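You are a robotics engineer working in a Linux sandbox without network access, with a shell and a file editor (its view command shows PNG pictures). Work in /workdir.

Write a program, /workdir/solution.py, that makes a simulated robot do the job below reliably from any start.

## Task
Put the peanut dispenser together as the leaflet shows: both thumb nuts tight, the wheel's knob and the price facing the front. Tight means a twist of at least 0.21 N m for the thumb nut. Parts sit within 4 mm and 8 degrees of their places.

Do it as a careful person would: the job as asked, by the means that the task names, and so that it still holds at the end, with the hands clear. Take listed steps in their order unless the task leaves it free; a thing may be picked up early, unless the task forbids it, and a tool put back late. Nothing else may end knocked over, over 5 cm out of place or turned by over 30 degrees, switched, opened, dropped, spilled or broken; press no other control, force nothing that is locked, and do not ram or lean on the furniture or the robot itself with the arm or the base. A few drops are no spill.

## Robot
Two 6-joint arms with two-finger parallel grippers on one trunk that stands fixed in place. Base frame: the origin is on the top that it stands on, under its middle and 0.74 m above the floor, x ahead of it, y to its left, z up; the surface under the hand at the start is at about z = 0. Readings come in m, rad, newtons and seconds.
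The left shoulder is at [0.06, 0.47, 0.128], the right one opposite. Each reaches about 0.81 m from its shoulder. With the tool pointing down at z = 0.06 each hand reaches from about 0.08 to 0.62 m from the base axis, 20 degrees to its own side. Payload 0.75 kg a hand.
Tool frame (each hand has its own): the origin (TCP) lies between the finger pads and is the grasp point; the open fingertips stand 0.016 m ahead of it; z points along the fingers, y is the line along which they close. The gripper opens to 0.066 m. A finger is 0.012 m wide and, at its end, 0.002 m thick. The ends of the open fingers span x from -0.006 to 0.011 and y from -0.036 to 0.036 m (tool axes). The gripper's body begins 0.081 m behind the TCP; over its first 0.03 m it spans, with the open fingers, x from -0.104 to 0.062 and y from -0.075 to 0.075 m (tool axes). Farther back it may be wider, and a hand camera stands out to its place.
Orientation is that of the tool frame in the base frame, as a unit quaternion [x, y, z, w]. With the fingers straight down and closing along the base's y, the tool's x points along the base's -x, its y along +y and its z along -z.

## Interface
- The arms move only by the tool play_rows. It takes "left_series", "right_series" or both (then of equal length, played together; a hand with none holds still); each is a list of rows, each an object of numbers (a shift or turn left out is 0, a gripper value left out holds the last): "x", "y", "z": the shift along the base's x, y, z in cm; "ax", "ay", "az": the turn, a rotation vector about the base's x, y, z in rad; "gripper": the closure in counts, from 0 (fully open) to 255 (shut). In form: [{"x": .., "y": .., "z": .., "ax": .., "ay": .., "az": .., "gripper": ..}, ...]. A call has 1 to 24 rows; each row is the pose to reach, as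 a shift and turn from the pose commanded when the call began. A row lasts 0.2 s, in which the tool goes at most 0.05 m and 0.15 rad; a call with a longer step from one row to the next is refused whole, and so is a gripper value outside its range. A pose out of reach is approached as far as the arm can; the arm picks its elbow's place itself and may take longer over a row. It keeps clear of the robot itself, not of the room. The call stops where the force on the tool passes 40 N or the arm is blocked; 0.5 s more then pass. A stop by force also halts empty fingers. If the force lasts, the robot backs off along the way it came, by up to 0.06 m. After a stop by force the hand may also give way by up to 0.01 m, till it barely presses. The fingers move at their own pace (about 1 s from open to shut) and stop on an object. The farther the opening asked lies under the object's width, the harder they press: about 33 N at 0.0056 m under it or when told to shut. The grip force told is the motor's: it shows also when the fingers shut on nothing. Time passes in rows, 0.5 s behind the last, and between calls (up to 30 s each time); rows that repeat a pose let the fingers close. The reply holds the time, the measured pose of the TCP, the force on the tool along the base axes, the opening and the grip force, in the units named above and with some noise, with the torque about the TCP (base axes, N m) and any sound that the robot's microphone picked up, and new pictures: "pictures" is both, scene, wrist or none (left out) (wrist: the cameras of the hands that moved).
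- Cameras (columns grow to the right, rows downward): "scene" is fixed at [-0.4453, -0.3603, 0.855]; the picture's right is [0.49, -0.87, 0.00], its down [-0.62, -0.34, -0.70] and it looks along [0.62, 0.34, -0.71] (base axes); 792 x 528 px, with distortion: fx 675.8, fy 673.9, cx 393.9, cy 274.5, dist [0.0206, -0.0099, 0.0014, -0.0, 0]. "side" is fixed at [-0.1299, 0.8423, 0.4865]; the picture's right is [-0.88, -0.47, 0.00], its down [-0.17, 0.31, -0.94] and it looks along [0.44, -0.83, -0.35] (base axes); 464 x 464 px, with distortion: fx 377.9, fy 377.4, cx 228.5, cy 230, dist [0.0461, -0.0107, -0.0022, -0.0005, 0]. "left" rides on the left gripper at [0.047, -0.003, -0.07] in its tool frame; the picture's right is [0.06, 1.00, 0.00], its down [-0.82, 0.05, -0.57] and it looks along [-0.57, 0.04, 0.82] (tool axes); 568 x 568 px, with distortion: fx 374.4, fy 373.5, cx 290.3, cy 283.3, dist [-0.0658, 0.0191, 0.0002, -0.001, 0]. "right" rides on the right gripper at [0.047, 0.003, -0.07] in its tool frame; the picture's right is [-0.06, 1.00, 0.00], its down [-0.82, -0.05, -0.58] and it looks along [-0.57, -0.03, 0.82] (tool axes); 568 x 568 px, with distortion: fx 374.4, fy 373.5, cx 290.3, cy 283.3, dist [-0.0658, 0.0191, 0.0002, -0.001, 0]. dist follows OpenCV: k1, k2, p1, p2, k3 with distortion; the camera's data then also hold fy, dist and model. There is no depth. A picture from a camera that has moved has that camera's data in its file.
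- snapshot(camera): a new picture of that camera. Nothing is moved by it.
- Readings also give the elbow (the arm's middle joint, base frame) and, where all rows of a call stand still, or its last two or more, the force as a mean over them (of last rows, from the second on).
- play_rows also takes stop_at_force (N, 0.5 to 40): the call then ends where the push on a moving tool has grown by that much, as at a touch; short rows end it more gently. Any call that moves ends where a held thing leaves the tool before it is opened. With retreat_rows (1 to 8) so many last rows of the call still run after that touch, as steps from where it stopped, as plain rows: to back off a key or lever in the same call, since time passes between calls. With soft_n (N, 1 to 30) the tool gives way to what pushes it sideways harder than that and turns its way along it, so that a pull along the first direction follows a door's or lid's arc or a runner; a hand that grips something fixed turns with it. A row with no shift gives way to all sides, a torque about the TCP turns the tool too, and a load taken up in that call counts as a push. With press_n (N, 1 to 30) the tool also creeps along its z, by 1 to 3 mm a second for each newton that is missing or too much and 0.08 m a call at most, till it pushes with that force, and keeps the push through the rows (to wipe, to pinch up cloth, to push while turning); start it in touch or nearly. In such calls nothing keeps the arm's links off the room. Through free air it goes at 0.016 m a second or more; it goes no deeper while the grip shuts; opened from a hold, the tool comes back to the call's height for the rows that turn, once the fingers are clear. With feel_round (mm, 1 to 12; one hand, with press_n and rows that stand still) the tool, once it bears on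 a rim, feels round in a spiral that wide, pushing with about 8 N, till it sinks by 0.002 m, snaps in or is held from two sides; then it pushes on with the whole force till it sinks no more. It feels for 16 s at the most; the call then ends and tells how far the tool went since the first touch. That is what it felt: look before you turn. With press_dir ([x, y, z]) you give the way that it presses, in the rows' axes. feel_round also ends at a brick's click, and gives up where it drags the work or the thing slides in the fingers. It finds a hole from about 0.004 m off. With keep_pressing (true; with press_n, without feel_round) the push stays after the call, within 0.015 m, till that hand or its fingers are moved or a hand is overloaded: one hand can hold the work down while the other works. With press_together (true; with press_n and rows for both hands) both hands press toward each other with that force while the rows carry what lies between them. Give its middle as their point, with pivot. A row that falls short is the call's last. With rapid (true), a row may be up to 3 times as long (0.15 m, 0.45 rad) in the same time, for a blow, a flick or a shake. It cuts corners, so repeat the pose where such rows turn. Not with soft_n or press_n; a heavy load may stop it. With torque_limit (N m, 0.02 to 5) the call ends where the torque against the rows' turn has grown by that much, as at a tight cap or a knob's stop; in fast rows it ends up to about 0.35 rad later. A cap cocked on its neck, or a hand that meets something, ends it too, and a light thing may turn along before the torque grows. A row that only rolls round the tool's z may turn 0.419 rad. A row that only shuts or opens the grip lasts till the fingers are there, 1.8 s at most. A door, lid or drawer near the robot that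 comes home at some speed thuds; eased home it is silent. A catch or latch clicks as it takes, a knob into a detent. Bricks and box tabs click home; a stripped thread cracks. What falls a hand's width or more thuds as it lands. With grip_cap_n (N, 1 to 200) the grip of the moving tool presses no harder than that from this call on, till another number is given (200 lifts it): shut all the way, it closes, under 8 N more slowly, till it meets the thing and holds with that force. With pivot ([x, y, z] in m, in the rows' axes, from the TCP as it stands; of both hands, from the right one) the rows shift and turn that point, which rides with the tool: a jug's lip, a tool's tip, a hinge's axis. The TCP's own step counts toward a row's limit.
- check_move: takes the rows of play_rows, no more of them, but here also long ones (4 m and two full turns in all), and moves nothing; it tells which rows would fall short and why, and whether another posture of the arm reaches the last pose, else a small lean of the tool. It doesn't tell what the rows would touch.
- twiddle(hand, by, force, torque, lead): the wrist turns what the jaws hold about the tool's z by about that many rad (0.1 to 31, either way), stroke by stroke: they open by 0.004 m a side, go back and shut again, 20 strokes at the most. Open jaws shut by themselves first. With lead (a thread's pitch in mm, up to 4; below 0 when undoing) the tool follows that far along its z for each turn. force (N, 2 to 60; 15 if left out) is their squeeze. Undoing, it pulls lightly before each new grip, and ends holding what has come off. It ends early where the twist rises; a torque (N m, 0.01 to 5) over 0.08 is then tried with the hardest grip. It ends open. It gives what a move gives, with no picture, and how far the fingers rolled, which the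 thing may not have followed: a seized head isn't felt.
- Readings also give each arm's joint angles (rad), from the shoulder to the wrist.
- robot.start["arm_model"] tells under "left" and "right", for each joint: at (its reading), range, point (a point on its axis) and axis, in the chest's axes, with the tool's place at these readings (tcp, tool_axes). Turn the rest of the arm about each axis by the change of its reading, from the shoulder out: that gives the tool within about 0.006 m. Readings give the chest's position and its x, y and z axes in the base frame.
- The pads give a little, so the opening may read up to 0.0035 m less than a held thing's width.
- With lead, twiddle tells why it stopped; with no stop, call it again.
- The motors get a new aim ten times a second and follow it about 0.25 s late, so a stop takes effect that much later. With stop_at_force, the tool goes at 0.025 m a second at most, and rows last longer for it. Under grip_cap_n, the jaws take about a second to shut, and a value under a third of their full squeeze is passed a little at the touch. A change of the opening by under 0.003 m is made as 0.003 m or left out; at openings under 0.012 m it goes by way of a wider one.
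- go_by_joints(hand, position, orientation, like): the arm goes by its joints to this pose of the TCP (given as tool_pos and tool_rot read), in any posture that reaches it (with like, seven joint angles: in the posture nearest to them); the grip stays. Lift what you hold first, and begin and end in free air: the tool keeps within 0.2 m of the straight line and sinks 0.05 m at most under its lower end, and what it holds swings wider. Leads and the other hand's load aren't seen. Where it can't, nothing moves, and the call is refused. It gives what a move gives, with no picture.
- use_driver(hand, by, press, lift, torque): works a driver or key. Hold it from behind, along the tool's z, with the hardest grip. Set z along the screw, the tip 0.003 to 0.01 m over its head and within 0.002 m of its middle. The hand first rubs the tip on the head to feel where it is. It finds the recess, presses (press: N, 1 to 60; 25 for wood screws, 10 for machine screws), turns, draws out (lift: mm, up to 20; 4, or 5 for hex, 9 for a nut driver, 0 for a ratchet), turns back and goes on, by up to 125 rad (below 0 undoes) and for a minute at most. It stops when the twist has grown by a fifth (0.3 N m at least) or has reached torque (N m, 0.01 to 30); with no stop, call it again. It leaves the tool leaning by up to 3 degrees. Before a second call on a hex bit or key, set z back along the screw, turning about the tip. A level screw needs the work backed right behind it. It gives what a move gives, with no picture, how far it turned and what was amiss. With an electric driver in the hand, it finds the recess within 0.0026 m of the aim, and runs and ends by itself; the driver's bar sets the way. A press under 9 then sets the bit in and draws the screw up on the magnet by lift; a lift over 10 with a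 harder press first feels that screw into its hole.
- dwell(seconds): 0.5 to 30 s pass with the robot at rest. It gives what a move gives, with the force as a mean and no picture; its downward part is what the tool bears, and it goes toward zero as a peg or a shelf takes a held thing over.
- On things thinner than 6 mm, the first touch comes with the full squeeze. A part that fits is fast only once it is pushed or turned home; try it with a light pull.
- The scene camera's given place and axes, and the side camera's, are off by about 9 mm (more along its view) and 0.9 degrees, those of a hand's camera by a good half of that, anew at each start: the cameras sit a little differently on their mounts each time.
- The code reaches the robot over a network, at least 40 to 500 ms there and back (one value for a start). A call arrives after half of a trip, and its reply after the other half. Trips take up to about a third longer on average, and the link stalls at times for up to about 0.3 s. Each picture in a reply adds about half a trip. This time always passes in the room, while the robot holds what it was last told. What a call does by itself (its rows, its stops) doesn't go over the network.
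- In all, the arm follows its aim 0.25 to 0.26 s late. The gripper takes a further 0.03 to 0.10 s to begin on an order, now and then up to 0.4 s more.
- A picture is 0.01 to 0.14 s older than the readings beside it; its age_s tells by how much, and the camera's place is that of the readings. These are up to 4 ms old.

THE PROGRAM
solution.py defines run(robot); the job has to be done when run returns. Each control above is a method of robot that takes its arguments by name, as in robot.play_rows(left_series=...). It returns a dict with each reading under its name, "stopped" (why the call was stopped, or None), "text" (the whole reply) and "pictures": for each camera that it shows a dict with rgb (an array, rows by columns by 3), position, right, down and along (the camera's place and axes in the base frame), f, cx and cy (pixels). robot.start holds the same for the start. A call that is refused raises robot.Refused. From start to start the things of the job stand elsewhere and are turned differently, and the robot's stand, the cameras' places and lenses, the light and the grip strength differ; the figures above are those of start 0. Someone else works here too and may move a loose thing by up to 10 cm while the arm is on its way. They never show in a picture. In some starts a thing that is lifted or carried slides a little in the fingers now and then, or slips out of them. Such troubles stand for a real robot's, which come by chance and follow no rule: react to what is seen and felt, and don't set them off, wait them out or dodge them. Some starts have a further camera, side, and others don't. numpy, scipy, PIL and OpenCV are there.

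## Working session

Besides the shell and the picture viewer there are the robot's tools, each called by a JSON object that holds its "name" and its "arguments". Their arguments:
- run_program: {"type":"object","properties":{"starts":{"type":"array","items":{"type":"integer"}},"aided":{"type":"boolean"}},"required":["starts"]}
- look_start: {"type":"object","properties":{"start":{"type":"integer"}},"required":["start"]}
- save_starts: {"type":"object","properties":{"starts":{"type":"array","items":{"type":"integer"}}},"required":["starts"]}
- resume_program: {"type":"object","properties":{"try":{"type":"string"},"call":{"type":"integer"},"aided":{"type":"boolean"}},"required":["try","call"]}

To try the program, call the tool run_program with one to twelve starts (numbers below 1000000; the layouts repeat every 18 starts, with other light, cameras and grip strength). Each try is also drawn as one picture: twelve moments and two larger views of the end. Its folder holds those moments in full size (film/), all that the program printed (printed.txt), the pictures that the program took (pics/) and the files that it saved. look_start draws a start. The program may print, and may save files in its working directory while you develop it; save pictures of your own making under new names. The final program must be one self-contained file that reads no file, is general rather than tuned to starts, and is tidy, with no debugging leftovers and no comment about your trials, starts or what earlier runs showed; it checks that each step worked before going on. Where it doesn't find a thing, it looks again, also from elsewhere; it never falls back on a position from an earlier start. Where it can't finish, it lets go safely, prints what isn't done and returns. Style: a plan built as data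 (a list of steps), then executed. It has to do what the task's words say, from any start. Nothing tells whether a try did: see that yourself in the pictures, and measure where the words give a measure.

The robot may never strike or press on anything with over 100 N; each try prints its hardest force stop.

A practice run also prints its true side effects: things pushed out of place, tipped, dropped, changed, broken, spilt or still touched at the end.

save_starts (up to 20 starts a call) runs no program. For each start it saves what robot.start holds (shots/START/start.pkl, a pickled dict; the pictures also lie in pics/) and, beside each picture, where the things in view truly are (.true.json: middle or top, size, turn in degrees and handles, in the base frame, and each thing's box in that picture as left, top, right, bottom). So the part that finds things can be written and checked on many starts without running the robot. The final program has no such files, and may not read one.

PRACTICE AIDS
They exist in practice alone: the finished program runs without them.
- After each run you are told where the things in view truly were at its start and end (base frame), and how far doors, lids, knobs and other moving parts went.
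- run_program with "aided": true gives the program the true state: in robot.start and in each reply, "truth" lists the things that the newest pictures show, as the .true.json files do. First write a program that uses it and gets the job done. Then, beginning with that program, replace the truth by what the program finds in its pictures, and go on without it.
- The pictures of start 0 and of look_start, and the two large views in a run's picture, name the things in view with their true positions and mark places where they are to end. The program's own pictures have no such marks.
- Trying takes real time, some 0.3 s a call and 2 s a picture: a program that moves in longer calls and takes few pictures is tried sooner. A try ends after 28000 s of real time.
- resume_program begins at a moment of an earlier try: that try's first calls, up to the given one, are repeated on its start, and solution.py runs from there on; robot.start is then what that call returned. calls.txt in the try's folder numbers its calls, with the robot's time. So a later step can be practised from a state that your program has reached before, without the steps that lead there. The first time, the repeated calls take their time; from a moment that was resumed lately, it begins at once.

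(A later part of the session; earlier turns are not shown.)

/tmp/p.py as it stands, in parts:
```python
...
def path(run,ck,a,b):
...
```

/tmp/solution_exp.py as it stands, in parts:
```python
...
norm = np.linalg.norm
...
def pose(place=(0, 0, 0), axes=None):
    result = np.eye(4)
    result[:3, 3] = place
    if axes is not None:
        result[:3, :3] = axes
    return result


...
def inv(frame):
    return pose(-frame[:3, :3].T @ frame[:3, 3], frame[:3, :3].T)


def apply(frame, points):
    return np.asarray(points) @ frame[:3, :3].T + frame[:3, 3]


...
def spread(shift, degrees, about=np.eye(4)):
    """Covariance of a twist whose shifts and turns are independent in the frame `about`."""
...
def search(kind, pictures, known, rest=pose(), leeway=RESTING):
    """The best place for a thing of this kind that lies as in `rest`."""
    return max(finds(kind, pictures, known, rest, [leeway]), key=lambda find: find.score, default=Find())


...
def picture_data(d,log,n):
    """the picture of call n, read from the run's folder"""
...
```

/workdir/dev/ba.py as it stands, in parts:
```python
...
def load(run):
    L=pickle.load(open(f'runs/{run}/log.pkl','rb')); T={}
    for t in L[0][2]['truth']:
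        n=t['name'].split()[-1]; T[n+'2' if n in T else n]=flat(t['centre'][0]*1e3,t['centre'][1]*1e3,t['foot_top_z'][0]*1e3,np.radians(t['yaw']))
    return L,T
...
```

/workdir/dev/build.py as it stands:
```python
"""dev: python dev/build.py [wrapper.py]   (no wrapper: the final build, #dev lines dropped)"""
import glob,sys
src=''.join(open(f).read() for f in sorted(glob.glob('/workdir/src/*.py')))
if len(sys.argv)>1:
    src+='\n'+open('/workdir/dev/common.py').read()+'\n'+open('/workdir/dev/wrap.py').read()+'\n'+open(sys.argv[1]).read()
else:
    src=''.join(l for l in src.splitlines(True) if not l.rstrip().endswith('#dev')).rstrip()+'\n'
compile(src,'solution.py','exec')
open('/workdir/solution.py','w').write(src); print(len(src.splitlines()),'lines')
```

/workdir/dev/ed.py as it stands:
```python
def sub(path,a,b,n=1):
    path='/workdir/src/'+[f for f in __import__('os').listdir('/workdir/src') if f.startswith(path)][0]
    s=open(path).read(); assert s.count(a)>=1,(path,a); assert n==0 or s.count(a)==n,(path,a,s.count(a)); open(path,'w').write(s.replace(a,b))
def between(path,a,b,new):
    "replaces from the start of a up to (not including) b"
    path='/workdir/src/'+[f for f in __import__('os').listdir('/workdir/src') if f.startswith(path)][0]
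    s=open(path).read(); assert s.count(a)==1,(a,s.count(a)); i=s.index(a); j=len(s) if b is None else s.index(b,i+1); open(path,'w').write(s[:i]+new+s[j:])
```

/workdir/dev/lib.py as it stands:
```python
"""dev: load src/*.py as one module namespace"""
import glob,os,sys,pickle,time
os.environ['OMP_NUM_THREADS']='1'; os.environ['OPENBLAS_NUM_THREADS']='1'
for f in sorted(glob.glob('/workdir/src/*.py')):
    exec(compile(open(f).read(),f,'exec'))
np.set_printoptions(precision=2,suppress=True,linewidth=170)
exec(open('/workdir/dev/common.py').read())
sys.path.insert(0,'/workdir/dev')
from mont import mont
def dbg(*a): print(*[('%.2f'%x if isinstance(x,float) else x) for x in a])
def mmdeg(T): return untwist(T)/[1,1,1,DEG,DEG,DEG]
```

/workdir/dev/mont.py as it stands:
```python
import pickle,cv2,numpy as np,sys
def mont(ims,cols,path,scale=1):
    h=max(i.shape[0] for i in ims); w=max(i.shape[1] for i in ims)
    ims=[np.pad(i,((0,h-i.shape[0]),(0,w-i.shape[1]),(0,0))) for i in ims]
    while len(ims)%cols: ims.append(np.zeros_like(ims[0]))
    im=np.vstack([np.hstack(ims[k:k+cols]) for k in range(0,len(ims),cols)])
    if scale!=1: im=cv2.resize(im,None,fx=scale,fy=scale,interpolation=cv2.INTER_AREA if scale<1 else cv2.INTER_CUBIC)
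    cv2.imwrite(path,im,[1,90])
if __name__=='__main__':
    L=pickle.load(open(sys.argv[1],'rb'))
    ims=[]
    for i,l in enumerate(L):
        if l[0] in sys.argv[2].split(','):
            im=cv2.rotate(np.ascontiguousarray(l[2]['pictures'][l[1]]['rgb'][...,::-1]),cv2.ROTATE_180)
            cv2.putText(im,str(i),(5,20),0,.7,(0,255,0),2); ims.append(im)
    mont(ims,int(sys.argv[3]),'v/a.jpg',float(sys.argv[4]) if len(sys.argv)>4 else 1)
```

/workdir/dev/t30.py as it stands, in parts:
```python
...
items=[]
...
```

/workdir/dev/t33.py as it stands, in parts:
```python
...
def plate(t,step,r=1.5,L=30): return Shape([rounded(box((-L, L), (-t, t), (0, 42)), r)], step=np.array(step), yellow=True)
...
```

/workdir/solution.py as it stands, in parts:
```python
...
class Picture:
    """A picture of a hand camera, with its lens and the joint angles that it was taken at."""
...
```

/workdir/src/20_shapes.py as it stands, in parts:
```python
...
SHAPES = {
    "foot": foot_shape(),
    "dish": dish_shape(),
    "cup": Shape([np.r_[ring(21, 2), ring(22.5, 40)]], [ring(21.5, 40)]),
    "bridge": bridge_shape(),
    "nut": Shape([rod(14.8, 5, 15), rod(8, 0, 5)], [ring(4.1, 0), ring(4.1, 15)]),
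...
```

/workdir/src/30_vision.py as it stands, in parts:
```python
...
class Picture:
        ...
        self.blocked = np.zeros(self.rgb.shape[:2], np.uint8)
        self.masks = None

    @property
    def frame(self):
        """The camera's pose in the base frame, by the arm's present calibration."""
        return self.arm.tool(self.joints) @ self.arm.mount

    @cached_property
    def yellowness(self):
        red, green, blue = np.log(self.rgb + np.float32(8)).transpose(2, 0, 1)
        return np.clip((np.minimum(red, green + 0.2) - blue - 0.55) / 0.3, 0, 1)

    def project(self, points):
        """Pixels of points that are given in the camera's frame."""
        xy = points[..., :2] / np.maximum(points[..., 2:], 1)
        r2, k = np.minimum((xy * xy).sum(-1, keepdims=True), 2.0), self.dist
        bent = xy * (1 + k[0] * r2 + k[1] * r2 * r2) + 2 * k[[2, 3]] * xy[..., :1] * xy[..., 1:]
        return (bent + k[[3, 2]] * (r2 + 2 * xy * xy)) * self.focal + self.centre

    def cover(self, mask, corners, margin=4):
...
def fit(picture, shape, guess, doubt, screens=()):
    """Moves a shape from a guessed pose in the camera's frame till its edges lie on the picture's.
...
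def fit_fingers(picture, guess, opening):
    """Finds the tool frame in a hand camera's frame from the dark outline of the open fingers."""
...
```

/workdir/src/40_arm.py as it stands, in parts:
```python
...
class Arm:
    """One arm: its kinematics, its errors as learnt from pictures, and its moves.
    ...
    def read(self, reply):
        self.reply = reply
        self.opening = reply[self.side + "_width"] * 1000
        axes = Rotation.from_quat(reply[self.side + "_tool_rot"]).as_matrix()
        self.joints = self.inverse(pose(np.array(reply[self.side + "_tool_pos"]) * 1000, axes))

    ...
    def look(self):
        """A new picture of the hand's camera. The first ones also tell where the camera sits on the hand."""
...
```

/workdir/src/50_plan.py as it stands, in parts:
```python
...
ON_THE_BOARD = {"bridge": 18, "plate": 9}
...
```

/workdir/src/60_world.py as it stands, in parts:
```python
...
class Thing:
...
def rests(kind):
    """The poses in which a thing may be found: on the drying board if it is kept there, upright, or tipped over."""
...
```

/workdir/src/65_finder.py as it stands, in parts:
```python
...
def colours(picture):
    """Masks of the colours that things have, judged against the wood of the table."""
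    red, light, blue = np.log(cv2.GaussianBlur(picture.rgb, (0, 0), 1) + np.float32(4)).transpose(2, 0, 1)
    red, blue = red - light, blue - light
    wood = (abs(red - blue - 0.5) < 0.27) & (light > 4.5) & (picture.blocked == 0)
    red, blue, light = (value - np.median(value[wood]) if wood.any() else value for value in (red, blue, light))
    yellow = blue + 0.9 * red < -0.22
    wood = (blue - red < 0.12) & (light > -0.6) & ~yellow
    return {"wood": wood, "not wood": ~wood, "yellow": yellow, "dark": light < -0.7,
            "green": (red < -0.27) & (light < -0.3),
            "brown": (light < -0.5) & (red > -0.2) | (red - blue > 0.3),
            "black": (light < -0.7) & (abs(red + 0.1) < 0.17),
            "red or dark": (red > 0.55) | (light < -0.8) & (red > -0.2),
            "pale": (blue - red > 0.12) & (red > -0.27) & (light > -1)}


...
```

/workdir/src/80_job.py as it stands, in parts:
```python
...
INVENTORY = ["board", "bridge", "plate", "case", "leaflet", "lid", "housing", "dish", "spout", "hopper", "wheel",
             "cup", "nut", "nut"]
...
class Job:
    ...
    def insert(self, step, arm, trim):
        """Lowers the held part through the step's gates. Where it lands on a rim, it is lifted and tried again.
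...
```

```bash
cd /workdir && cat > /tmp/e.py <<'EOF'
exec(open('dev/ed.py').read())
sub('30','''    @cached_property
    def yellowness(self):
        red, green, blue = np.log(self.rgb + np.float32(8)).transpose(2, 0, 1)
        return np.clip((np.minimum(red, green + 0.2) - blue - 0.55) / 0.3, 0, 1)
''','''    def balanced(self, image):
        """The logs of the image's red, green and blue, less the colour cast that shows on the grey fingers."""
        logs = np.log(image + np.float32(4))
        fingers = logs[self.blocked > 0]
        return (logs - np.median(fingers - fingers[:, 1:2], axis=0)).transpose(2, 0, 1)

    @cached_property
    def yellowness(self):
        red, green, blue = self.balanced(self.rgb + np.float32(4))
        return np.clip((np.minimum(red, green + 0.2) - blue - 0.52) / 0.3, 0, 1)
''')
sub('65','''    red, light, blue = np.log(cv2.GaussianBlur(picture.rgb, (0, 0), 1) + np.float32(4)).transpose(2, 0, 1)
''','''    red, light, blue = picture.balanced(cv2.GaussianBlur(picture.rgb, (0, 0), 1))
''')
sub('65','''(abs(red - blue - 0.5) < 0.27) & (light > 4.5)''','''(abs(red - blue - 0.35) < 0.17) & (light > 4.2)''')
EOF
python /tmp/e.py; cat > dev/t_cast.py <<'EOF'
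exec(open('/workdir/dev/lib.py').read())
from multiprocessing import Pool
def one(d):
    log,notes=pickle.load(open(d+'/log.pkl','rb'))
    cks=sorted(glob.glob(d+'/ck*.pkl'),key=os.path.getmtime); st=pickle.load(open(cks[0],'rb')); out=[]
    class R: pass
    arms={}
    for dd in st['arms']:
        a=object.__new__(Arm); a.__dict__.update(dd); a.robot=R(); arms[a.side]=a
    snaps=[l for l in log if l[1]=='snapshot']; last={}
    for i,(n,name,kw,rep) in enumerate(log):
        if 'left_width' in rep: last=rep
        if name=='snapshot' and (n<32 or n%7==0):
            a=arms[kw['camera']]; a.read(last); data=picture_data(d,log,n); a.robot.snapshot=lambda camera:{'pictures':{camera:data}}; p=a.look()
            r,g,b=p.balanced(cv2.GaussianBlur(p.rgb,(0,0),1)); w=r-b; br=(g>4.4)&(p.blocked==0)
            raw=np.log(p.rgb[p.blocked>0]+4.); cast=np.median(raw[:,0]-raw[:,2])
            if n<32: top=np.percentile(w[br],80); out.append((0,np.median(w[br&(abs(w-top)<.15)]),cast,a.side=='left',n))
            else: out.append((1,0,cast,a.side=='left',n))
    out=np.array(out); dev=[out[(out[:,3]==s),2]-np.median(out[(out[:,3]==s)&(out[:,0]==0),2]) for s in(0,1)]
    return d,out[out[:,0]==0,1],np.concatenate(dev)
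if __name__=='__main__':
    with Pool(4) as P: res=P.map(one,sorted(glob.glob('/workdir/runs/03[01]_*')))
    print('wood',np.percentile(np.concatenate([r[1] for r in res]),[0,1,10,50,90,99,100]))
    print('cast dev',np.percentile(np.concatenate([r[2] for r in res]),[0,1,10,50,90,99,100]))
EOF
nproc; time python dev/t_cast.py
```

```text
2
wood [0.16 0.17 0.21 0.28 0.32 0.34 0.35]
cast dev [-0.04 -0.03 -0.01  0.04  0.13  0.17  0.22]
real	0m10.343s
user	0m18.521s
sys	0m0.709s
```

```bash
cd /workdir && cat > /tmp/e.py <<'EOF'
exec(open('dev/ed.py').read())
sub('30','''        fingers = logs[self.blocked > 0]
''','''        fingers = logs[(self.blocked > 0) & (logs[..., 1] <= np.median(logs[self.blocked > 0, 1]))]
''')
EOF
python /tmp/e.py; sed -i 's/raw=np.log(p.rgb\[p.blocked>0\]+4.); cast=.*/bl=cv2.GaussianBlur(p.rgb,(0,0),1); cast=np.log(bl[0,0,0]+4.)-np.log(bl[0,0,2]+4.)-w[0,0]/' dev/t_cast.py; python dev/t_cast.py
for q in 20 35; do sed -i "s/np.median(logs\[self.blocked > 0, 1\])/np.percentile(logs[self.blocked > 0, 1], $q)/; s/np.percentile(logs\[self.blocked > 0, 1\], [0-9]*)/np.percentile(logs[self.blocked > 0, 1], $q)/" src/30_vision.py; echo $q; python dev/t_cast.py; done
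```

```text
wood [0.18 0.2  0.23 0.31 0.34 0.37 0.38]
cast dev [-0.04 -0.03 -0.01  0.04  0.1   0.17  0.22]
20
wood [0.17 0.19 0.23 0.32 0.37 0.39 0.41]
cast dev [-0.18 -0.08 -0.02  0.05  0.13  0.23  0.3 ]
35
wood [0.18 0.21 0.24 0.32 0.35 0.38 0.39]
cast dev [-0.07 -0.04 -0.01  0.05  0.12  0.2   0.25]
```

```bash
cd /workdir && python - <<'EOF'
import glob,cv2,numpy as np,os,sys
sys.path.insert(0,'dev'); from mont import mont
fs=sorted(glob.glob('runs/031_start104/pics/*_left.png'),key=lambda f:int(os.path.basename(f).split('_')[0]))
ims=[]
for f in [fs[i] for i in (1,3,4,7,12,14,20,24)]:
    im=cv2.imread(f); b,g,r=np.log(cv2.GaussianBlur(im,(0,0),2)+np.float32(4)).transpose(2,0,1)
    ims.append(np.vstack([im,cv2.applyColorMap(np.clip((r-b+0.2)*255/0.8,0,255).astype(np.uint8),cv2.COLORMAP_JET)]))
mont(ims,8,'v/a.jpg',0.42)
EOF
```

```text
(no output)
```

View /workdir/v/a.jpg

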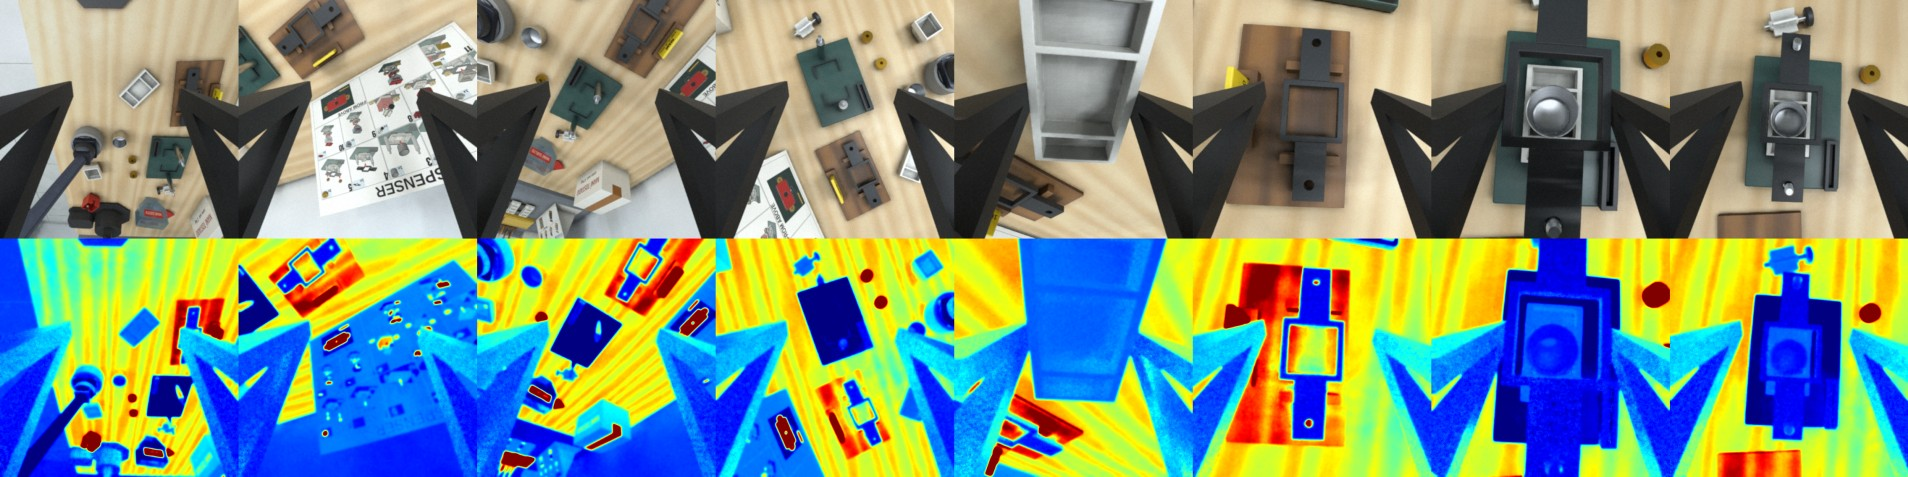

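```bash
cd /workdir && cat > /tmp/e.py <<'EOF'
exec(open('dev/ed.py').read())
between('30','    def balanced(self, image):','    @cached_property\n    def yellowness','''    def balanced(self, image):
        """The logs of the image's red, green and blue, less the colour cast that shows on the grey fingers.

        The warmer part of the fingers is left out, since it mirrors the table.
        """
        logs = np.log(image + np.float32(4))
        fingers = logs[self.blocked > 0]
        warmth = fingers[:, 0] - fingers[:, 2]
        grey = np.median(fingers[warmth <= np.percentile(warmth, 40)] @ (np.eye(3) - np.eye(3)[1][:, None]), axis=0)
        return (logs - grey.astype(np.float32)).transpose(2, 0, 1)

''')
EOF
python /tmp/e.py; for q in 25 40 60; do sed -i "s/np.percentile(warmth, [0-9]*)/np.percentile(warmth, $q)/" src/30_vision.py; echo $q; python dev/t_cast.py; done
```

```text
25
wood [0.26 0.27 0.3  0.36 0.39 0.41 0.42]
cast dev [-0.06 -0.04 -0.01  0.01  0.07  0.11  0.16]
40
wood [0.24 0.25 0.28 0.35 0.38 0.41 0.41]
cast dev [-0.08 -0.04 -0.02  0.01  0.07  0.12  0.18]
60
wood [0.21 0.22 0.25 0.33 0.36 0.38 0.39]
cast dev [-0.05 -0.03 -0.01  0.02  0.09  0.13  0.18]
```

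```bash
cd /workdir && cat > /tmp/e.py <<'EOF'
exec(open('dev/ed.py').read())
between('30','    def balanced(self, image):','    def project(self','''    @cached_property
    def logs(self):
        """The logs of red, green and blue, less the colour cast that shows on the grey fingers.

        Only the coolest part of the fingers counts, since the rest mirrors the table.
        """
        logs = np.log(cv2.GaussianBlur(self.rgb, (0, 0), 1) + np.float32(4))
        tints = (logs - logs[..., 1:2])[self.blocked > 0]
        warmth = tints[:, 0] - tints[:, 2]
        return (logs - np.median(tints[warmth <= np.percentile(warmth, 25)], axis=0)).transpose(2, 0, 1)

    @cached_property
    def yellowness(self):
        red, green, blue = self.logs
        return np.clip((np.minimum(red, green + 0.2) - blue - 0.55) / 0.3, 0, 1)

''')
sub('30','''    @cached_property
    @cached_property''','''    @cached_property''') if '    @cached_property\n    @cached_property' in open('src/30_vision.py').read() else None
sub('65','''picture.balanced(cv2.GaussianBlur(picture.rgb, (0, 0), 1))''','''picture.logs''')
EOF
python /tmp/e.py; sed -n 14,42p src/30_vision.py; cat > dev/t_colour.py <<'EOF'
"""old against new sources on the survey's searches and the plate's fits"""
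import glob,os,sys,pickle
os.environ['OMP_NUM_THREADS']='1'; os.environ['OPENBLAS_NUM_THREADS']='1'
from multiprocessing import Pool
def space(src):
    ns={}; exec(open('/workdir/dev/lib.py').read().replace('/workdir/src',src),ns); ns['dbg']=lambda *a:None; return ns
CODE='''
def test(d,tint):
    log,notes=pickle.load(open(d+'/log.pkl','rb')); st=pickle.load(open(d+'/ck0.pkl','rb'))
    class R: pass
    arms={}
    for dd in st['arms']:
        a=object.__new__(Arm); a.__dict__.update(dd); a.robot=R(); a.trim=pose(); arms[a.side]=a
    pics={}; plate={n[1]:n for n in notes if n[4] and n[4][0][0]=='plate'}; first=[l[0] for l in log if l[1]=='snapshot'][:10]
    for n,name,kw,rep in log:
        if 'left_width' in rep: last=rep
        if name=='snapshot' and (n in first or n in plate):
            a=arms[kw['camera']]; a.read(last); data=picture_data(d,log,n)
            data['rgb']=np.clip(data['rgb']*np.exp([tint/2,0,-tint/2]),0,255).astype(np.uint8)
            a.robot.snapshot=lambda camera:{'pictures':{camera:data}}; pics[n]=a.look()
    things=[Thing(*t) for t in st['things']]; known=[t for t in things if t.kind in('mast','arm base','foot')]; out=[]
    for t in things:
        if t.kind in INVENTORY:
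            f=search(t.kind,[pics[n] for n in first],[k for k in known if k.kind!='board' or t.kind not in ON_THE_BOARD],rests(t.kind)[0])
            err=min(norm((f.frame-u.frame)[:2,3]) for u in things if u.kind==t.kind) if f.frame is not None else 999
            out.append((t.kind,f.score,err)); known.append(Thing(t.kind,f.frame) if err<10 else t)
    for n,nt in plate.items():
        f=fit(pics[n],SHAPES['plate'],nt[4][0][1],spread(1.5,0.6)); out.append(('plate '+nt[0],f.score,norm(apply(f.frame-nt[4][0][1],SHAPES['plate'].middle))))
    return out
'''
def one(a):
    src,d,tint=a; ns=space(src); exec(CODE,ns); return ns['test'](d,tint)
if __name__=='__main__':
    import numpy as np,collections
    runs=sorted(glob.glob('/workdir/runs/031_*'))
    for src,tint in eval(sys.argv[1]):
        with Pool(2) as P: res=P.map(one,[('/workdir/'+src,d,tint) for d in runs])
        by=collections.defaultdict(list)
        for r in res:
            for k,s,e in r: by[k].append((s,e))
        print(src,tint,' | '.join('%s %.2f/%.2f/%.1f'%(k,np.mean(v,0)[0],np.min(v,0)[0],np.max(v,0)[1]) for k,v in by.items()),flush=True)
EOF
timeout 570 python dev/t_colour.py "[('backup/src_033',0),('src',0)]"
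```

```text
        self.size = np.array(self.rgb.shape[1::-1])
        self.blocked = np.zeros(self.rgb.shape[:2], np.uint8)
        self.masks = None

    @property
    def frame(self):
        """The camera's pose in the base frame, by the arm's present calibration."""
        return self.arm.tool(self.joints) @ self.arm.mount

    @cached_property
    def logs(self):
        """The logs of red, green and blue, less the colour cast that shows on the grey fingers.

        Only the coolest part of the fingers counts, since the rest mirrors the table.
        """
        logs = np.log(cv2.GaussianBlur(self.rgb, (0, 0), 1) + np.float32(4))
        tints = (logs - logs[..., 1:2])[self.blocked > 0]
        warmth = tints[:, 0] - tints[:, 2]
        return (logs - np.median(tints[warmth <= np.percentile(warmth, 25)], axis=0)).transpose(2, 0, 1)

    @cached_property
    def yellowness(self):
        red, green, blue = self.logs
        return np.clip((np.minimum(red, green + 0.2) - blue - 0.55) / 0.3, 0, 1)

    def project(self, points):
        """Pixels of points that are given in the camera's frame."""
        xy = points[..., :2] / np.maximum(points[..., 2:], 1)
        r2, k = np.minimum((xy * xy).sum(-1, keepdims=True), 2.0), self.dist
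backup/src_033 0 board 0.68/0.64/0.1 | bridge 0.63/0.41/841.2 | plate 0.74/0.62/0.1 | case 0.66/0.55/1.2 | lid 0.82/0.56/0.2 | housing 0.68/0.64/0.2 | dish 0.84/0.77/0.0 | spout 0.73/0.68/0.0 | hopper 0.60/0.37/9.6 | wheel 0.66/0.60/0.3 | cup 0.65/0.60/3.2 | nut 0.77/0.61/0.2 | plate take 0.90/0.62/0.2 | plate aim 0.86/0.75/1.9 | plate placed 0.88/0.65/4.2 | leaflet 0.52/0.42/4.0
src 0 board 0.68/0.64/0.1 | bridge 0.62/0.37/839.6 | plate 0.73/0.64/2.1 | case 0.66/0.54/1.2 | lid 0.82/0.56/0.2 | housing 0.68/0.64/0.2 | dish 0.84/0.77/0.0 | spout 0.73/0.68/0.0 | hopper 0.60/0.37/9.6 | wheel 0.66/0.60/0.3 | cup 0.66/0.59/3.2 | nut 0.77/0.61/0.2 | plate take 0.88/0.72/0.2 | plate aim 0.87/0.70/1.9 | plate placed 0.88/0.66/4.2 | leaflet 0.52/0.42/4.0
```

```bash
cd /workdir && timeout 575 python dev/t_colour.py "[('backup/src_033',-0.3),('src',-0.3),('src',0.3)]"
```

```text
backup/src_033 -0.3 board 0.32/0.00/999.0 | bridge 0.17/0.00/999.0 | plate 0.68/0.56/1.4 | case 0.36/0.11/1120.5 | lid 0.74/0.48/1.6 | housing 0.59/0.50/0.5 | dish 0.35/0.14/985.4 | spout 0.32/0.15/803.7 | hopper 0.30/0.12/980.9 | wheel 0.23/0.00/999.0 | cup 0.35/0.16/837.6 | nut 0.62/0.00/999.0 | plate take 0.77/0.41/0.6 | plate aim 0.72/0.51/2.0 | plate placed 0.82/0.55/4.2 | leaflet 0.19/0.00/999.0
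src -0.3 board 0.68/0.65/0.7 | bridge 0.63/0.39/838.0 | plate 0.73/0.65/2.0 | case 0.65/0.54/2.3 | lid 0.82/0.56/0.3 | housing 0.68/0.64/0.1 | dish 0.83/0.76/1.6 | spout 0.72/0.68/0.3 | hopper 0.60/0.37/9.6 | wheel 0.65/0.60/2.4 | cup 0.66/0.60/0.3 | nut 0.77/0.61/0.3 | plate take 0.88/0.75/0.2 | plate aim 0.87/0.71/1.9 | plate placed 0.87/0.67/4.2 | leaflet 0.52/0.41/4.1
src 0.3 board 0.68/0.64/0.1 | bridge 0.62/0.37/839.6 | plate 0.73/0.63/2.3 | case 0.66/0.57/2.0 | lid 0.82/0.56/0.1 | housing 0.68/0.64/0.1 | dish 0.83/0.76/1.2 | spout 0.73/0.68/0.1 | hopper 0.60/0.37/9.6 | wheel 0.65/0.60/0.2 | cup 0.65/0.59/0.3 | nut 0.77/0.60/1.2 | plate take 0.88/0.75/0.3 | plate aim 0.87/0.70/1.9 | plate placed 0.88/0.67/4.1 | leaflet 0.51/0.41/4.0
```

```bash
cd /workdir && python dev/build.py && python dev/tidy.py | head -5 && python -c "import solution" && rm -rf backup/src_034 && cp -r src backup/src_034 && cp solution.py backup/final_034.py
sed -n '/^def colours/,/^def chart/p' solution.py; grep -n "< 75\|max(2)" solution.py
```

```text
2046 lines
unused ['run']
unused in edges ['eye']
undefined []
lines 2046 over 120: []
[]
def colours(picture):
    """Masks of the colours that things have, judged against the wood of the table."""
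    red, light, blue = picture.logs
    red, blue = red - light, blue - light
    wood = (abs(red - blue - 0.35) < 0.17) & (light > 4.2) & (picture.blocked == 0)
    red, blue, light = (value - np.median(value[wood]) if wood.any() else value for value in (red, blue, light))
    yellow = blue + 0.9 * red < -0.22
    wood = (blue - red < 0.12) & (light > -0.6) & ~yellow
    return {"wood": wood, "not wood": ~wood, "yellow": yellow, "dark": light < -0.7,
            "green": (red < -0.27) & (light < -0.3),
            "brown": (light < -0.5) & (red > -0.2) | (red - blue > 0.3),
            "black": (light < -0.7) & (abs(red + 0.1) < 0.17),
            "red or dark": (red > 0.55) | (light < -0.8) & (red > -0.2),
            "pale": (blue - red > 0.12) & (red > -0.27) & (light > -1)}


def chart(colour, height, pictures, known):
497:        scores = votes.max(2).mean(1)
509:    dark = (cv2.GaussianBlur(picture.rgb.max(2), (0, 0), 1) < 75).astype(np.float32)
```

{"name": "save_starts", "arguments": {"starts": [5000,5001,5002,5003,5004,5005,5006,5007,5008,5009,5010,5011,5012,5013,5014,5015,5016,5017,5018,5019]}}

```text
shots/5000: start.pkl, pics/000_scene.true.json, pics/000_right.true.json, pics/000_left.true.json, pics/000_side.true.json
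shots/5001: start.pkl, pics/000_scene.true.json, pics/000_right.true.json, pics/000_left.true.json, pics/000_side.true.json
shots/5002: start.pkl, pics/000_scene.true.json, pics/000_right.true.json, pics/000_left.true.json, pics/000_side.true.json
shots/5003: start.pkl, pics/000_scene.true.json, pics/000_right.true.json, pics/000_left.true.json, pics/000_side.true.json
shots/5004: start.pkl, pics/000_scene.true.json, pics/000_right.true.json, pics/000_left.true.json, pics/000_side.true.json
shots/5005: start.pkl, pics/000_scene.true.json, pics/000_right.true.json, pics/000_left.true.json, pics/000_side.true.json
shots/5006: start.pkl, pics/000_scene.true.json, pics/000_right.true.json, pics/000_left.true.json, pics/000_side.true.json
shots/5007: start.pkl, pics/000_scene.true.json, pics/000_right.true.json, pics/000_left.true.json, pics/000_side.true.json
shots/5008: start.pkl, pics/000_scene.true.json, pics/000_right.true.json, pics/000_left.true.json, pics/000_side.true.json
shots/5009: start.pkl, pics/000_scene.true.json, pics/000_right.true.json, pics/000_left.true.json, pics/000_side.true.json
shots/5010: start.pkl, pics/000_scene.true.json, pics/000_right.true.json, pics/000_left.true.json, pics/000_side.true.json
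shots/5011: start.pkl, pics/000_scene.true.json, pics/000_right.true.json, pics/000_left.true.json, pics/000_side.true.json
shots/5012: start.pkl, pics/000_scene.true.json, pics/000_right.true.json, pics/000_left.true.json, pics/000_side.true.json
shots/5013: start.pkl, pics/000_scene.true.json, pics/000_right.true.json, pics/000_left.true.json, pics/000_side.true.json
shots/5014: start.pkl, pics/000_scene.true.json, pics/000_right.true.json, pics/000_left.true.json, pics/000_side.true.json
shots/5015: start.pkl, pics/000_scene.true.json, pics/000_right.true.json, pics/000_left.true.json, pics/000_side.true.json
shots/5016: start.pkl, pics/000_scene.true.json, pics/000_right.true.json, pics/000_left.true.json, pics/000_side.true.json
shots/5017: start.pkl, pics/000_scene.true.json, pics/000_right.true.json, pics/000_left.true.json, pics/000_side.true.json
shots/5018: start.pkl, pics/000_scene.true.json, pics/000_right.true.json, pics/000_left.true.json, pics/000_side.true.json
shots/5019: start.pkl, pics/000_scene.true.json, pics/000_right.true.json, pics/000_left.true.json, pics/000_side.true.json
```

{"name": "save_starts", "arguments": {"starts": [5020,5021,5022,5023,5024,5025,5026,5027,5028,5029,5030,5031,5032,5033,5034,5035,5036,5037,5038,5039]}}

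```text
shots/5020: start.pkl, pics/000_scene.true.json, pics/000_right.true.json, pics/000_left.true.json, pics/000_side.true.json
shots/5021: start.pkl, pics/000_scene.true.json, pics/000_right.true.json, pics/000_left.true.json, pics/000_side.true.json
shots/5022: start.pkl, pics/000_scene.true.json, pics/000_right.true.json, pics/000_left.true.json, pics/000_side.true.json
shots/5023: start.pkl, pics/000_scene.true.json, pics/000_right.true.json, pics/000_left.true.json, pics/000_side.true.json
shots/5024: start.pkl, pics/000_scene.true.json, pics/000_right.true.json, pics/000_left.true.json, pics/000_side.true.json
shots/5025: start.pkl, pics/000_scene.true.json, pics/000_right.true.json, pics/000_left.true.json, pics/000_side.true.json
shots/5026: start.pkl, pics/000_scene.true.json, pics/000_right.true.json, pics/000_left.true.json, pics/000_side.true.json
shots/5027: start.pkl, pics/000_scene.true.json, pics/000_right.true.json, pics/000_left.true.json, pics/000_side.true.json
shots/5028: start.pkl, pics/000_scene.true.json, pics/000_right.true.json, pics/000_left.true.json, pics/000_side.true.json
shots/5029: start.pkl, pics/000_scene.true.json, pics/000_right.true.json, pics/000_left.true.json, pics/000_side.true.json
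shots/5030: start.pkl, pics/000_scene.true.json, pics/000_right.true.json, pics/000_left.true.json, pics/000_side.true.json
shots/5031: start.pkl, pics/000_scene.true.json, pics/000_right.true.json, pics/000_left.true.json, pics/000_side.true.json
shots/5032: start.pkl, pics/000_scene.true.json, pics/000_right.true.json, pics/000_left.true.json, pics/000_side.true.json
shots/5033: start.pkl, pics/000_scene.true.json, pics/000_right.true.json, pics/000_left.true.json, pics/000_side.true.json
shots/5034: start.pkl, pics/000_scene.true.json, pics/000_right.true.json, pics/000_left.true.json, pics/000_side.true.json
shots/5035: start.pkl, pics/000_scene.true.json, pics/000_right.true.json, pics/000_left.true.json, pics/000_side.true.json
shots/5036: start.pkl, pics/000_scene.true.json, pics/000_right.true.json, pics/000_left.true.json, pics/000_side.true.json
shots/5037: start.pkl, pics/000_scene.true.json, pics/000_right.true.json, pics/000_left.true.json, pics/000_side.true.json
shots/5038: start.pkl, pics/000_scene.true.json, pics/000_right.true.json, pics/000_left.true.json, pics/000_side.true.json
shots/5039: start.pkl, pics/000_scene.true.json, pics/000_right.true.json, pics/000_left.true.json, pics/000_side.true.json
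```

{"name": "save_starts", "arguments": {"starts": [5040,5041,5042,5043,5044,5045,5046,5047,5048,5049,5050,5051,5052,5053,5054,5055,5056,5057,5058,5059]}}

```text
shots/5040: start.pkl, pics/000_scene.true.json, pics/000_right.true.json, pics/000_left.true.json, pics/000_side.true.json
shots/5041: start.pkl, pics/000_scene.true.json, pics/000_right.true.json, pics/000_left.true.json, pics/000_side.true.json
shots/5042: start.pkl, pics/000_scene.true.json, pics/000_right.true.json, pics/000_left.true.json, pics/000_side.true.json
shots/5043: start.pkl, pics/000_scene.true.json, pics/000_right.true.json, pics/000_left.true.json, pics/000_side.true.json
shots/5044: start.pkl, pics/000_scene.true.json, pics/000_right.true.json, pics/000_left.true.json, pics/000_side.true.json
shots/5045: start.pkl, pics/000_scene.true.json, pics/000_right.true.json, pics/000_left.true.json, pics/000_side.true.json
shots/5046: start.pkl, pics/000_scene.true.json, pics/000_right.true.json, pics/000_left.true.json, pics/000_side.true.json
shots/5047: start.pkl, pics/000_scene.true.json, pics/000_right.true.json, pics/000_left.true.json, pics/000_side.true.json
shots/5048: start.pkl, pics/000_scene.true.json, pics/000_right.true.json, pics/000_left.true.json, pics/000_side.true.json
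shots/5049: start.pkl, pics/000_scene.true.json, pics/000_right.true.json, pics/000_left.true.json, pics/000_side.true.json
shots/5050: start.pkl, pics/000_scene.true.json, pics/000_right.true.json, pics/000_left.true.json, pics/000_side.true.json
shots/5051: start.pkl, pics/000_scene.true.json, pics/000_right.true.json, pics/000_left.true.json, pics/000_side.true.json
shots/5052: start.pkl, pics/000_scene.true.json, pics/000_right.true.json, pics/000_left.true.json, pics/000_side.true.json
shots/5053: start.pkl, pics/000_scene.true.json, pics/000_right.true.json, pics/000_left.true.json, pics/000_side.true.json
shots/5054: start.pkl, pics/000_scene.true.json, pics/000_right.true.json, pics/000_left.true.json, pics/000_side.true.json
shots/5055: start.pkl, pics/000_scene.true.json, pics/000_right.true.json, pics/000_left.true.json, pics/000_side.true.json
shots/5056: start.pkl, pics/000_scene.true.json, pics/000_right.true.json, pics/000_left.true.json, pics/000_side.true.json
shots/5057: start.pkl, pics/000_scene.true.json, pics/000_right.true.json, pics/000_left.true.json, pics/000_side.true.json
shots/5058: start.pkl, pics/000_scene.true.json, pics/000_right.true.json, pics/000_left.true.json, pics/000_side.true.json
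shots/5059: start.pkl, pics/000_scene.true.json, pics/000_right.true.json, pics/000_left.true.json, pics/000_side.true.json
```

{"name": "save_starts", "arguments": {"starts": [5060,5061,5062,5063,5064,5065,5066,5067,5068,5069,5070,5071,5072,5073,5074,5075,5076,5077,5078,5079]}}

```text
shots/5060: start.pkl, pics/000_scene.true.json, pics/000_right.true.json, pics/000_left.true.json, pics/000_side.true.json
shots/5061: start.pkl, pics/000_scene.true.json, pics/000_right.true.json, pics/000_left.true.json, pics/000_side.true.json
shots/5062: start.pkl, pics/000_scene.true.json, pics/000_right.true.json, pics/000_left.true.json, pics/000_side.true.json
shots/5063: start.pkl, pics/000_scene.true.json, pics/000_right.true.json, pics/000_left.true.json, pics/000_side.true.json
shots/5064: start.pkl, pics/000_scene.true.json, pics/000_right.true.json, pics/000_left.true.json, pics/000_side.true.json
shots/5065: start.pkl, pics/000_scene.true.json, pics/000_right.true.json, pics/000_left.true.json, pics/000_side.true.json
shots/5066: start.pkl, pics/000_scene.true.json, pics/000_right.true.json, pics/000_left.true.json, pics/000_side.true.json
shots/5067: start.pkl, pics/000_scene.true.json, pics/000_right.true.json, pics/000_left.true.json, pics/000_side.true.json
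shots/5068: start.pkl, pics/000_scene.true.json, pics/000_right.true.json, pics/000_left.true.json, pics/000_side.true.json
shots/5069: start.pkl, pics/000_scene.true.json, pics/000_right.true.json, pics/000_left.true.json, pics/000_side.true.json
shots/5070: start.pkl, pics/000_scene.true.json, pics/000_right.true.json, pics/000_left.true.json, pics/000_side.true.json
shots/5071: start.pkl, pics/000_scene.true.json, pics/000_right.true.json, pics/000_left.true.json, pics/000_side.true.json
shots/5072: start.pkl, pics/000_scene.true.json, pics/000_right.true.json, pics/000_left.true.json, pics/000_side.true.json
shots/5073: start.pkl, pics/000_scene.true.json, pics/000_right.true.json, pics/000_left.true.json, pics/000_side.true.json
shots/5074: start.pkl, pics/000_scene.true.json, pics/000_right.true.json, pics/000_left.true.json, pics/000_side.true.json
shots/5075: start.pkl, pics/000_scene.true.json, pics/000_right.true.json, pics/000_left.true.json, pics/000_side.true.json
shots/5076: start.pkl, pics/000_scene.true.json, pics/000_right.true.json, pics/000_left.true.json, pics/000_side.true.json
shots/5077: start.pkl, pics/000_scene.true.json, pics/000_right.true.json, pics/000_left.true.json, pics/000_side.true.json
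shots/5078: start.pkl, pics/000_scene.true.json, pics/000_right.true.json, pics/000_left.true.json, pics/000_side.true.json
shots/5079: start.pkl, pics/000_scene.true.json, pics/000_right.true.json, pics/000_left.true.json, pics/000_side.true.json
```

{"name": "save_starts", "arguments": {"starts": [5080,5081,5082,5083,5084,5085,5086,5087,5088,5089,5090,5091,5092,5093,5094,5095,5096,5097,5098,5099]}}

```text
shots/5080: start.pkl, pics/000_scene.true.json, pics/000_right.true.json, pics/000_left.true.json, pics/000_side.true.json
shots/5081: start.pkl, pics/000_scene.true.json, pics/000_right.true.json, pics/000_left.true.json, pics/000_side.true.json
shots/5082: start.pkl, pics/000_scene.true.json, pics/000_right.true.json, pics/000_left.true.json, pics/000_side.true.json
shots/5083: start.pkl, pics/000_scene.true.json, pics/000_right.true.json, pics/000_left.true.json, pics/000_side.true.json
shots/5084: start.pkl, pics/000_scene.true.json, pics/000_right.true.json, pics/000_left.true.json, pics/000_side.true.json
shots/5085: start.pkl, pics/000_scene.true.json, pics/000_right.true.json, pics/000_left.true.json, pics/000_side.true.json
shots/5086: start.pkl, pics/000_scene.true.json, pics/000_right.true.json, pics/000_left.true.json, pics/000_side.true.json
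shots/5087: start.pkl, pics/000_scene.true.json, pics/000_right.true.json, pics/000_left.true.json, pics/000_side.true.json
shots/5088: start.pkl, pics/000_scene.true.json, pics/000_right.true.json, pics/000_left.true.json, pics/000_side.true.json
shots/5089: start.pkl, pics/000_scene.true.json, pics/000_right.true.json, pics/000_left.true.json, pics/000_side.true.json
shots/5090: start.pkl, pics/000_scene.true.json, pics/000_right.true.json, pics/000_left.true.json, pics/000_side.true.json
shots/5091: start.pkl, pics/000_scene.true.json, pics/000_right.true.json, pics/000_left.true.json, pics/000_side.true.json
shots/5092: start.pkl, pics/000_scene.true.json, pics/000_right.true.json, pics/000_left.true.json, pics/000_side.true.json
shots/5093: start.pkl, pics/000_scene.true.json, pics/000_right.true.json, pics/000_left.true.json, pics/000_side.true.json
shots/5094: start.pkl, pics/000_scene.true.json, pics/000_right.true.json, pics/000_left.true.json, pics/000_side.true.json
shots/5095: start.pkl, pics/000_scene.true.json, pics/000_right.true.json, pics/000_left.true.json, pics/000_side.true.json
shots/5096: start.pkl, pics/000_scene.true.json, pics/000_right.true.json, pics/000_left.true.json, pics/000_side.true.json
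shots/5097: start.pkl, pics/000_scene.true.json, pics/000_right.true.json, pics/000_left.true.json, pics/000_side.true.json
shots/5098: start.pkl, pics/000_scene.true.json, pics/000_right.true.json, pics/000_left.true.json, pics/000_side.true.json
shots/5099: start.pkl, pics/000_scene.true.json, pics/000_right.true.json, pics/000_left.true.json, pics/000_side.true.json
```

```bash
cd /workdir && cat > dev/t_cams.py <<'EOF'
exec(open('/workdir/dev/lib.py').read())
from multiprocessing import Pool
def one(f):
    class R: pass
    robot=R(); robot.start=pickle.load(open(f,'rb')); out=[]
    for i,side in enumerate(('left','right')):
        a=Arm(robot,side); p=Picture(robot.start['pictures'][side],a); found=fit_fingers(p,inv(a.stated_mount),a.opening)
        a.mount=inv(found.frame); robot.snapshot=lambda camera:robot.start; p=a.look()
        r,g,b=p.logs; w=r-b; wood=(abs(w-.35)<.17)&(g>4.2)&(p.blocked==0)
        grey=cv2.cvtColor(p.rgb,cv2.COLOR_RGB2GRAY).astype(np.float32); sm=cv2.GaussianBlur(grey,(0,0),1.5)
        noise=1.48*np.median(abs(grey-sm)[wood]); gx=np.hypot(cv2.Sobel(grey,-1,1,0),cv2.Sobel(grey,-1,0,1))/8
        sharp=np.percentile(gx,99.7)/(np.exp(np.median(g[wood]))-np.median(grey[p.blocked>0]))
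        raw=np.log(p.rgb[wood]+4.)
        out.append((int(f.split('/')[-2]),i,found.score,np.median(raw[:,0]-raw[:,2]),np.median(w[wood]),np.median(g[wood]),wood.mean(),np.median(p.rgb.max(2)[p.blocked>0]),noise,sharp,(p.rgb.max(2)>253).mean()))
    return out
if __name__=='__main__':
    with Pool(2) as P: R=np.concatenate(P.map(one,sorted(glob.glob('/workdir/shots/*/start.pkl'))))
    names='start side fingerscore rawwarmth warmth light woodshare fingerlevel noise sharp clipped'.split()
    print(len(R))
    for k in range(2,len(names)):
        o=R[:,k].argsort(); print(names[k].ljust(12),np.percentile(R[:,k],[0,2,50,98,100]),'low',R[o[:3],:2].astype(int).tolist(),'high',R[o[-3:],:2].astype(int).tolist())
EOF
python dev/t_cams.py
```

```text
236
fingerscore  [0.81 0.86 0.97 0.99 0.99] low [[5035, 0], [5001, 0], [1, 0]] high [[5078, 1], [5013, 1], [5054, 0]]
rawwarmth    [0.25 0.28 0.41 0.53 0.57] low [[5049, 1], [5049, 0], [5035, 0]] high [[5091, 0], [5001, 0], [5048, 0]]
warmth       [0.28 0.3  0.36 0.4  0.42] low [[5087, 0], [11, 0], [5013, 0]] high [[5079, 1], [5093, 1], [5003, 0]]
light        [4.65 4.77 5.02 5.25 5.31] low [[5068, 0], [5014, 0], [10, 0]] high [[5078, 0], [5022, 1], [5049, 0]]
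woodshare    [0.17 0.22 0.36 0.42 0.47] low [[5014, 0], [5068, 0], [10, 0]] high [[5089, 1], [5037, 1], [5071, 1]]
fingerlevel  [27.  28.  36.5 48.3 54. ] low [[5079, 1], [5093, 1], [5081, 1]] high [[5078, 0], [11, 0], [5049, 0]]
noise        [0.65 0.7  1.21 2.29 2.39] low [[5040, 0], [5038, 0], [5062, 0]] high [[7, 0], [5, 0], [5000, 1]]
sharp        [0.3  0.33 0.47 0.75 0.86] low [[5094, 1], [5030, 1], [5068, 1]] high [[5047, 0], [5068, 0], [5050, 0]]
clipped      [0.   0.   0.   0.06 0.12] low [[0, 1], [1, 0], [1, 1]] high [[5087, 0], [11, 0], [5049, 0]]
```

```bash
cd /workdir && cat > dev/t_fing.py <<'EOF'
import sys
exec(open('/workdir/dev/lib.py').read())
from multiprocessing import Pool
def one(d):
    log,notes=pickle.load(open(d+'/log.pkl','rb')); out=[]
    if not os.path.exists(d+'/pics/000_scene.png') or not os.path.exists(d+'/ck0.pkl'): return out
    for dd in pickle.load(open(d+'/ck0.pkl','rb'))['arms']:
        a=object.__new__(Arm); a.__dict__.update(dd)
        n=[l[0] for l in log if l[1]=='snapshot' and l[2]['camera']==a.side][0]; data=picture_data(d,log,n); row=[int(d.split('start')[-1]),a.side=='right']
        for gain in (1,0.6,1.6):
            p=Picture(dict(data,rgb=np.clip(data['rgb']*gain,0,255).astype(np.uint8)),a); f=fit_fingers(p,inv(a.stated_mount),65.9)
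            row+=[f.score,norm((a.mount@f.frame)[:3,3])]
        out.append(row)
    return out
if __name__=='__main__':
    with Pool(2) as P: R=np.array(sum(P.map(one,sorted(glob.glob('/workdir/runs/02[6-9]_*')+glob.glob('/workdir/runs/03[01]_*'))),[]))
    print(len(R)); print(np.percentile(R[:,2:],[0,2,50,98,100],axis=0))
EOF
python dev/t_fing.py; cat > /tmp/e.py <<'EOF'
exec(open('dev/ed.py').read())
sub('30','''    dark = (cv2.GaussianBlur(picture.rgb.max(2), (0, 0), 1) < 75).astype(np.float32)
''','''    light = cv2.GaussianBlur(picture.rgb.max(2), (0, 0), 1)
    dark = (light < 2.1 * np.percentile(light, 12)).astype(np.float32)
''')
EOF
python /tmp/e.py; python dev/t_fing.py; python dev/t_cams.py | head -2
```

```text
236
fingerscore  [0.81 0.86 0.97 0.99 0.99] low [[5035, 0], [5001, 0], [5059, 0]] high [[5078, 1], [5013, 1], [5054, 0]]multiprocessing.pool.RemoteTraceback: 
"""
Traceback (most recent call last):
  File "/workdir/dev/t_fing.py", line 5, in one
    log,notes=pickle.load(open(d+'/log.pkl','rb')); out=[]
                          ~~~~^^^^^^^^^^^^^^^^^^^
FileNotFoundError: [Errno 2] No such file or directory: '/workdir/runs/028_start67/log.pkl'
"""

The above exception was the direct cause of the following exception:

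Traceback (most recent call last):
  File "/workdir/dev/t_fing.py", line 16, in <module>
    with Pool(2) as P: R=np.array(sum(P.map(one,sorted(glob.glob('/workdir/runs/02[6-9]_*')+glob.glob('/workdir/runs/03[01]_*'))),[]))
                                      ~~~~~^^^^^^^^^^^^^^^^^^^^^^^^^^^^^^^^^^^^^^^^^^^^^^^^^^^^^^^^^^^^^^^^^^^^^^^^^^^^^^^^^^^^^^
FileNotFoundError: [Errno 2] No such file or directory: '/workdir/runs/028_start67/log.pkl'
multiprocessing.pool.RemoteTraceback: 
"""
Traceback (most recent call last):
  File "/workdir/dev/t_fing.py", line 5, in one
    log,notes=pickle.load(open(d+'/log.pkl','rb')); out=[]
                          ~~~~^^^^^^^^^^^^^^^^^^^
FileNotFoundError: [Errno 2] No such file or directory: '/workdir/runs/028_start67/log.pkl'
"""

The above exception was the direct cause of the following exception:

Traceback (most recent call last):
  File "/workdir/dev/t_fing.py", line 16, in <module>
    with Pool(2) as P: R=np.array(sum(P.map(one,sorted(glob.glob('/workdir/runs/02[6-9]_*')+glob.glob('/workdir/runs/03[01]_*'))),[]))
                                      ~~~~~^^^^^^^^^^^^^^^^^^^^^^^^^^^^^^^^^^^^^^^^^^^^^^^^^^^^^^^^^^^^^^^^^^^^^^^^^^^^^^^^^^^^^^
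FileNotFoundError: [Errno 2] No such file or directory: '/workdir/runs/028_start67/log.pkl'
```

```bash
cd /workdir && sed -i "s|    log,notes=pickle.load(open(d+'/log.pkl','rb')); out=\[\]|    if not os.path.exists(d+'/log.pkl'): return []\n    log,notes=pickle.load(open(d+'/log.pkl','rb')); out=[]|" dev/t_fing.py && grep -n "np.percentile(light, 12)" src/30_vision.py; echo NEW; python dev/t_fing.py 2>&1 | tail -7; echo OLD; sed "s#exec(open('/workdir/dev/lib.py').read())#exec(open('/workdir/dev/lib.py').read().replace('/workdir/src','/workdir/backup/src_034'))#" dev/t_fing.py > /tmp/t_fing_old.py; python /tmp/t_fing_old.py 2>&1 | tail -7
```

```text
176:    dark = (light < 2.1 * np.percentile(light, 12)).astype(np.float32)
NEW
96
[[0.67 0.   0.75 0.   0.81 0.01]
 [0.82 0.   0.77 0.   0.84 0.02]
 [0.91 0.16 0.89 0.16 0.93 0.24]
 [0.99 0.36 0.99 0.34 0.99 0.49]
 [0.99 6.31 0.99 0.35 0.99 0.53]]
OLD
96
[[ 0.78  0.    0.19  0.    0.32  0.02]
 [ 0.82  0.    0.76  0.    0.35  0.02]
 [ 0.91  0.16  0.89  0.15  0.87  0.31]
 [ 0.99  0.36  0.99  0.35  0.97 22.42]
 [ 0.99  0.36  0.99 18.8   0.99 36.61]]
```

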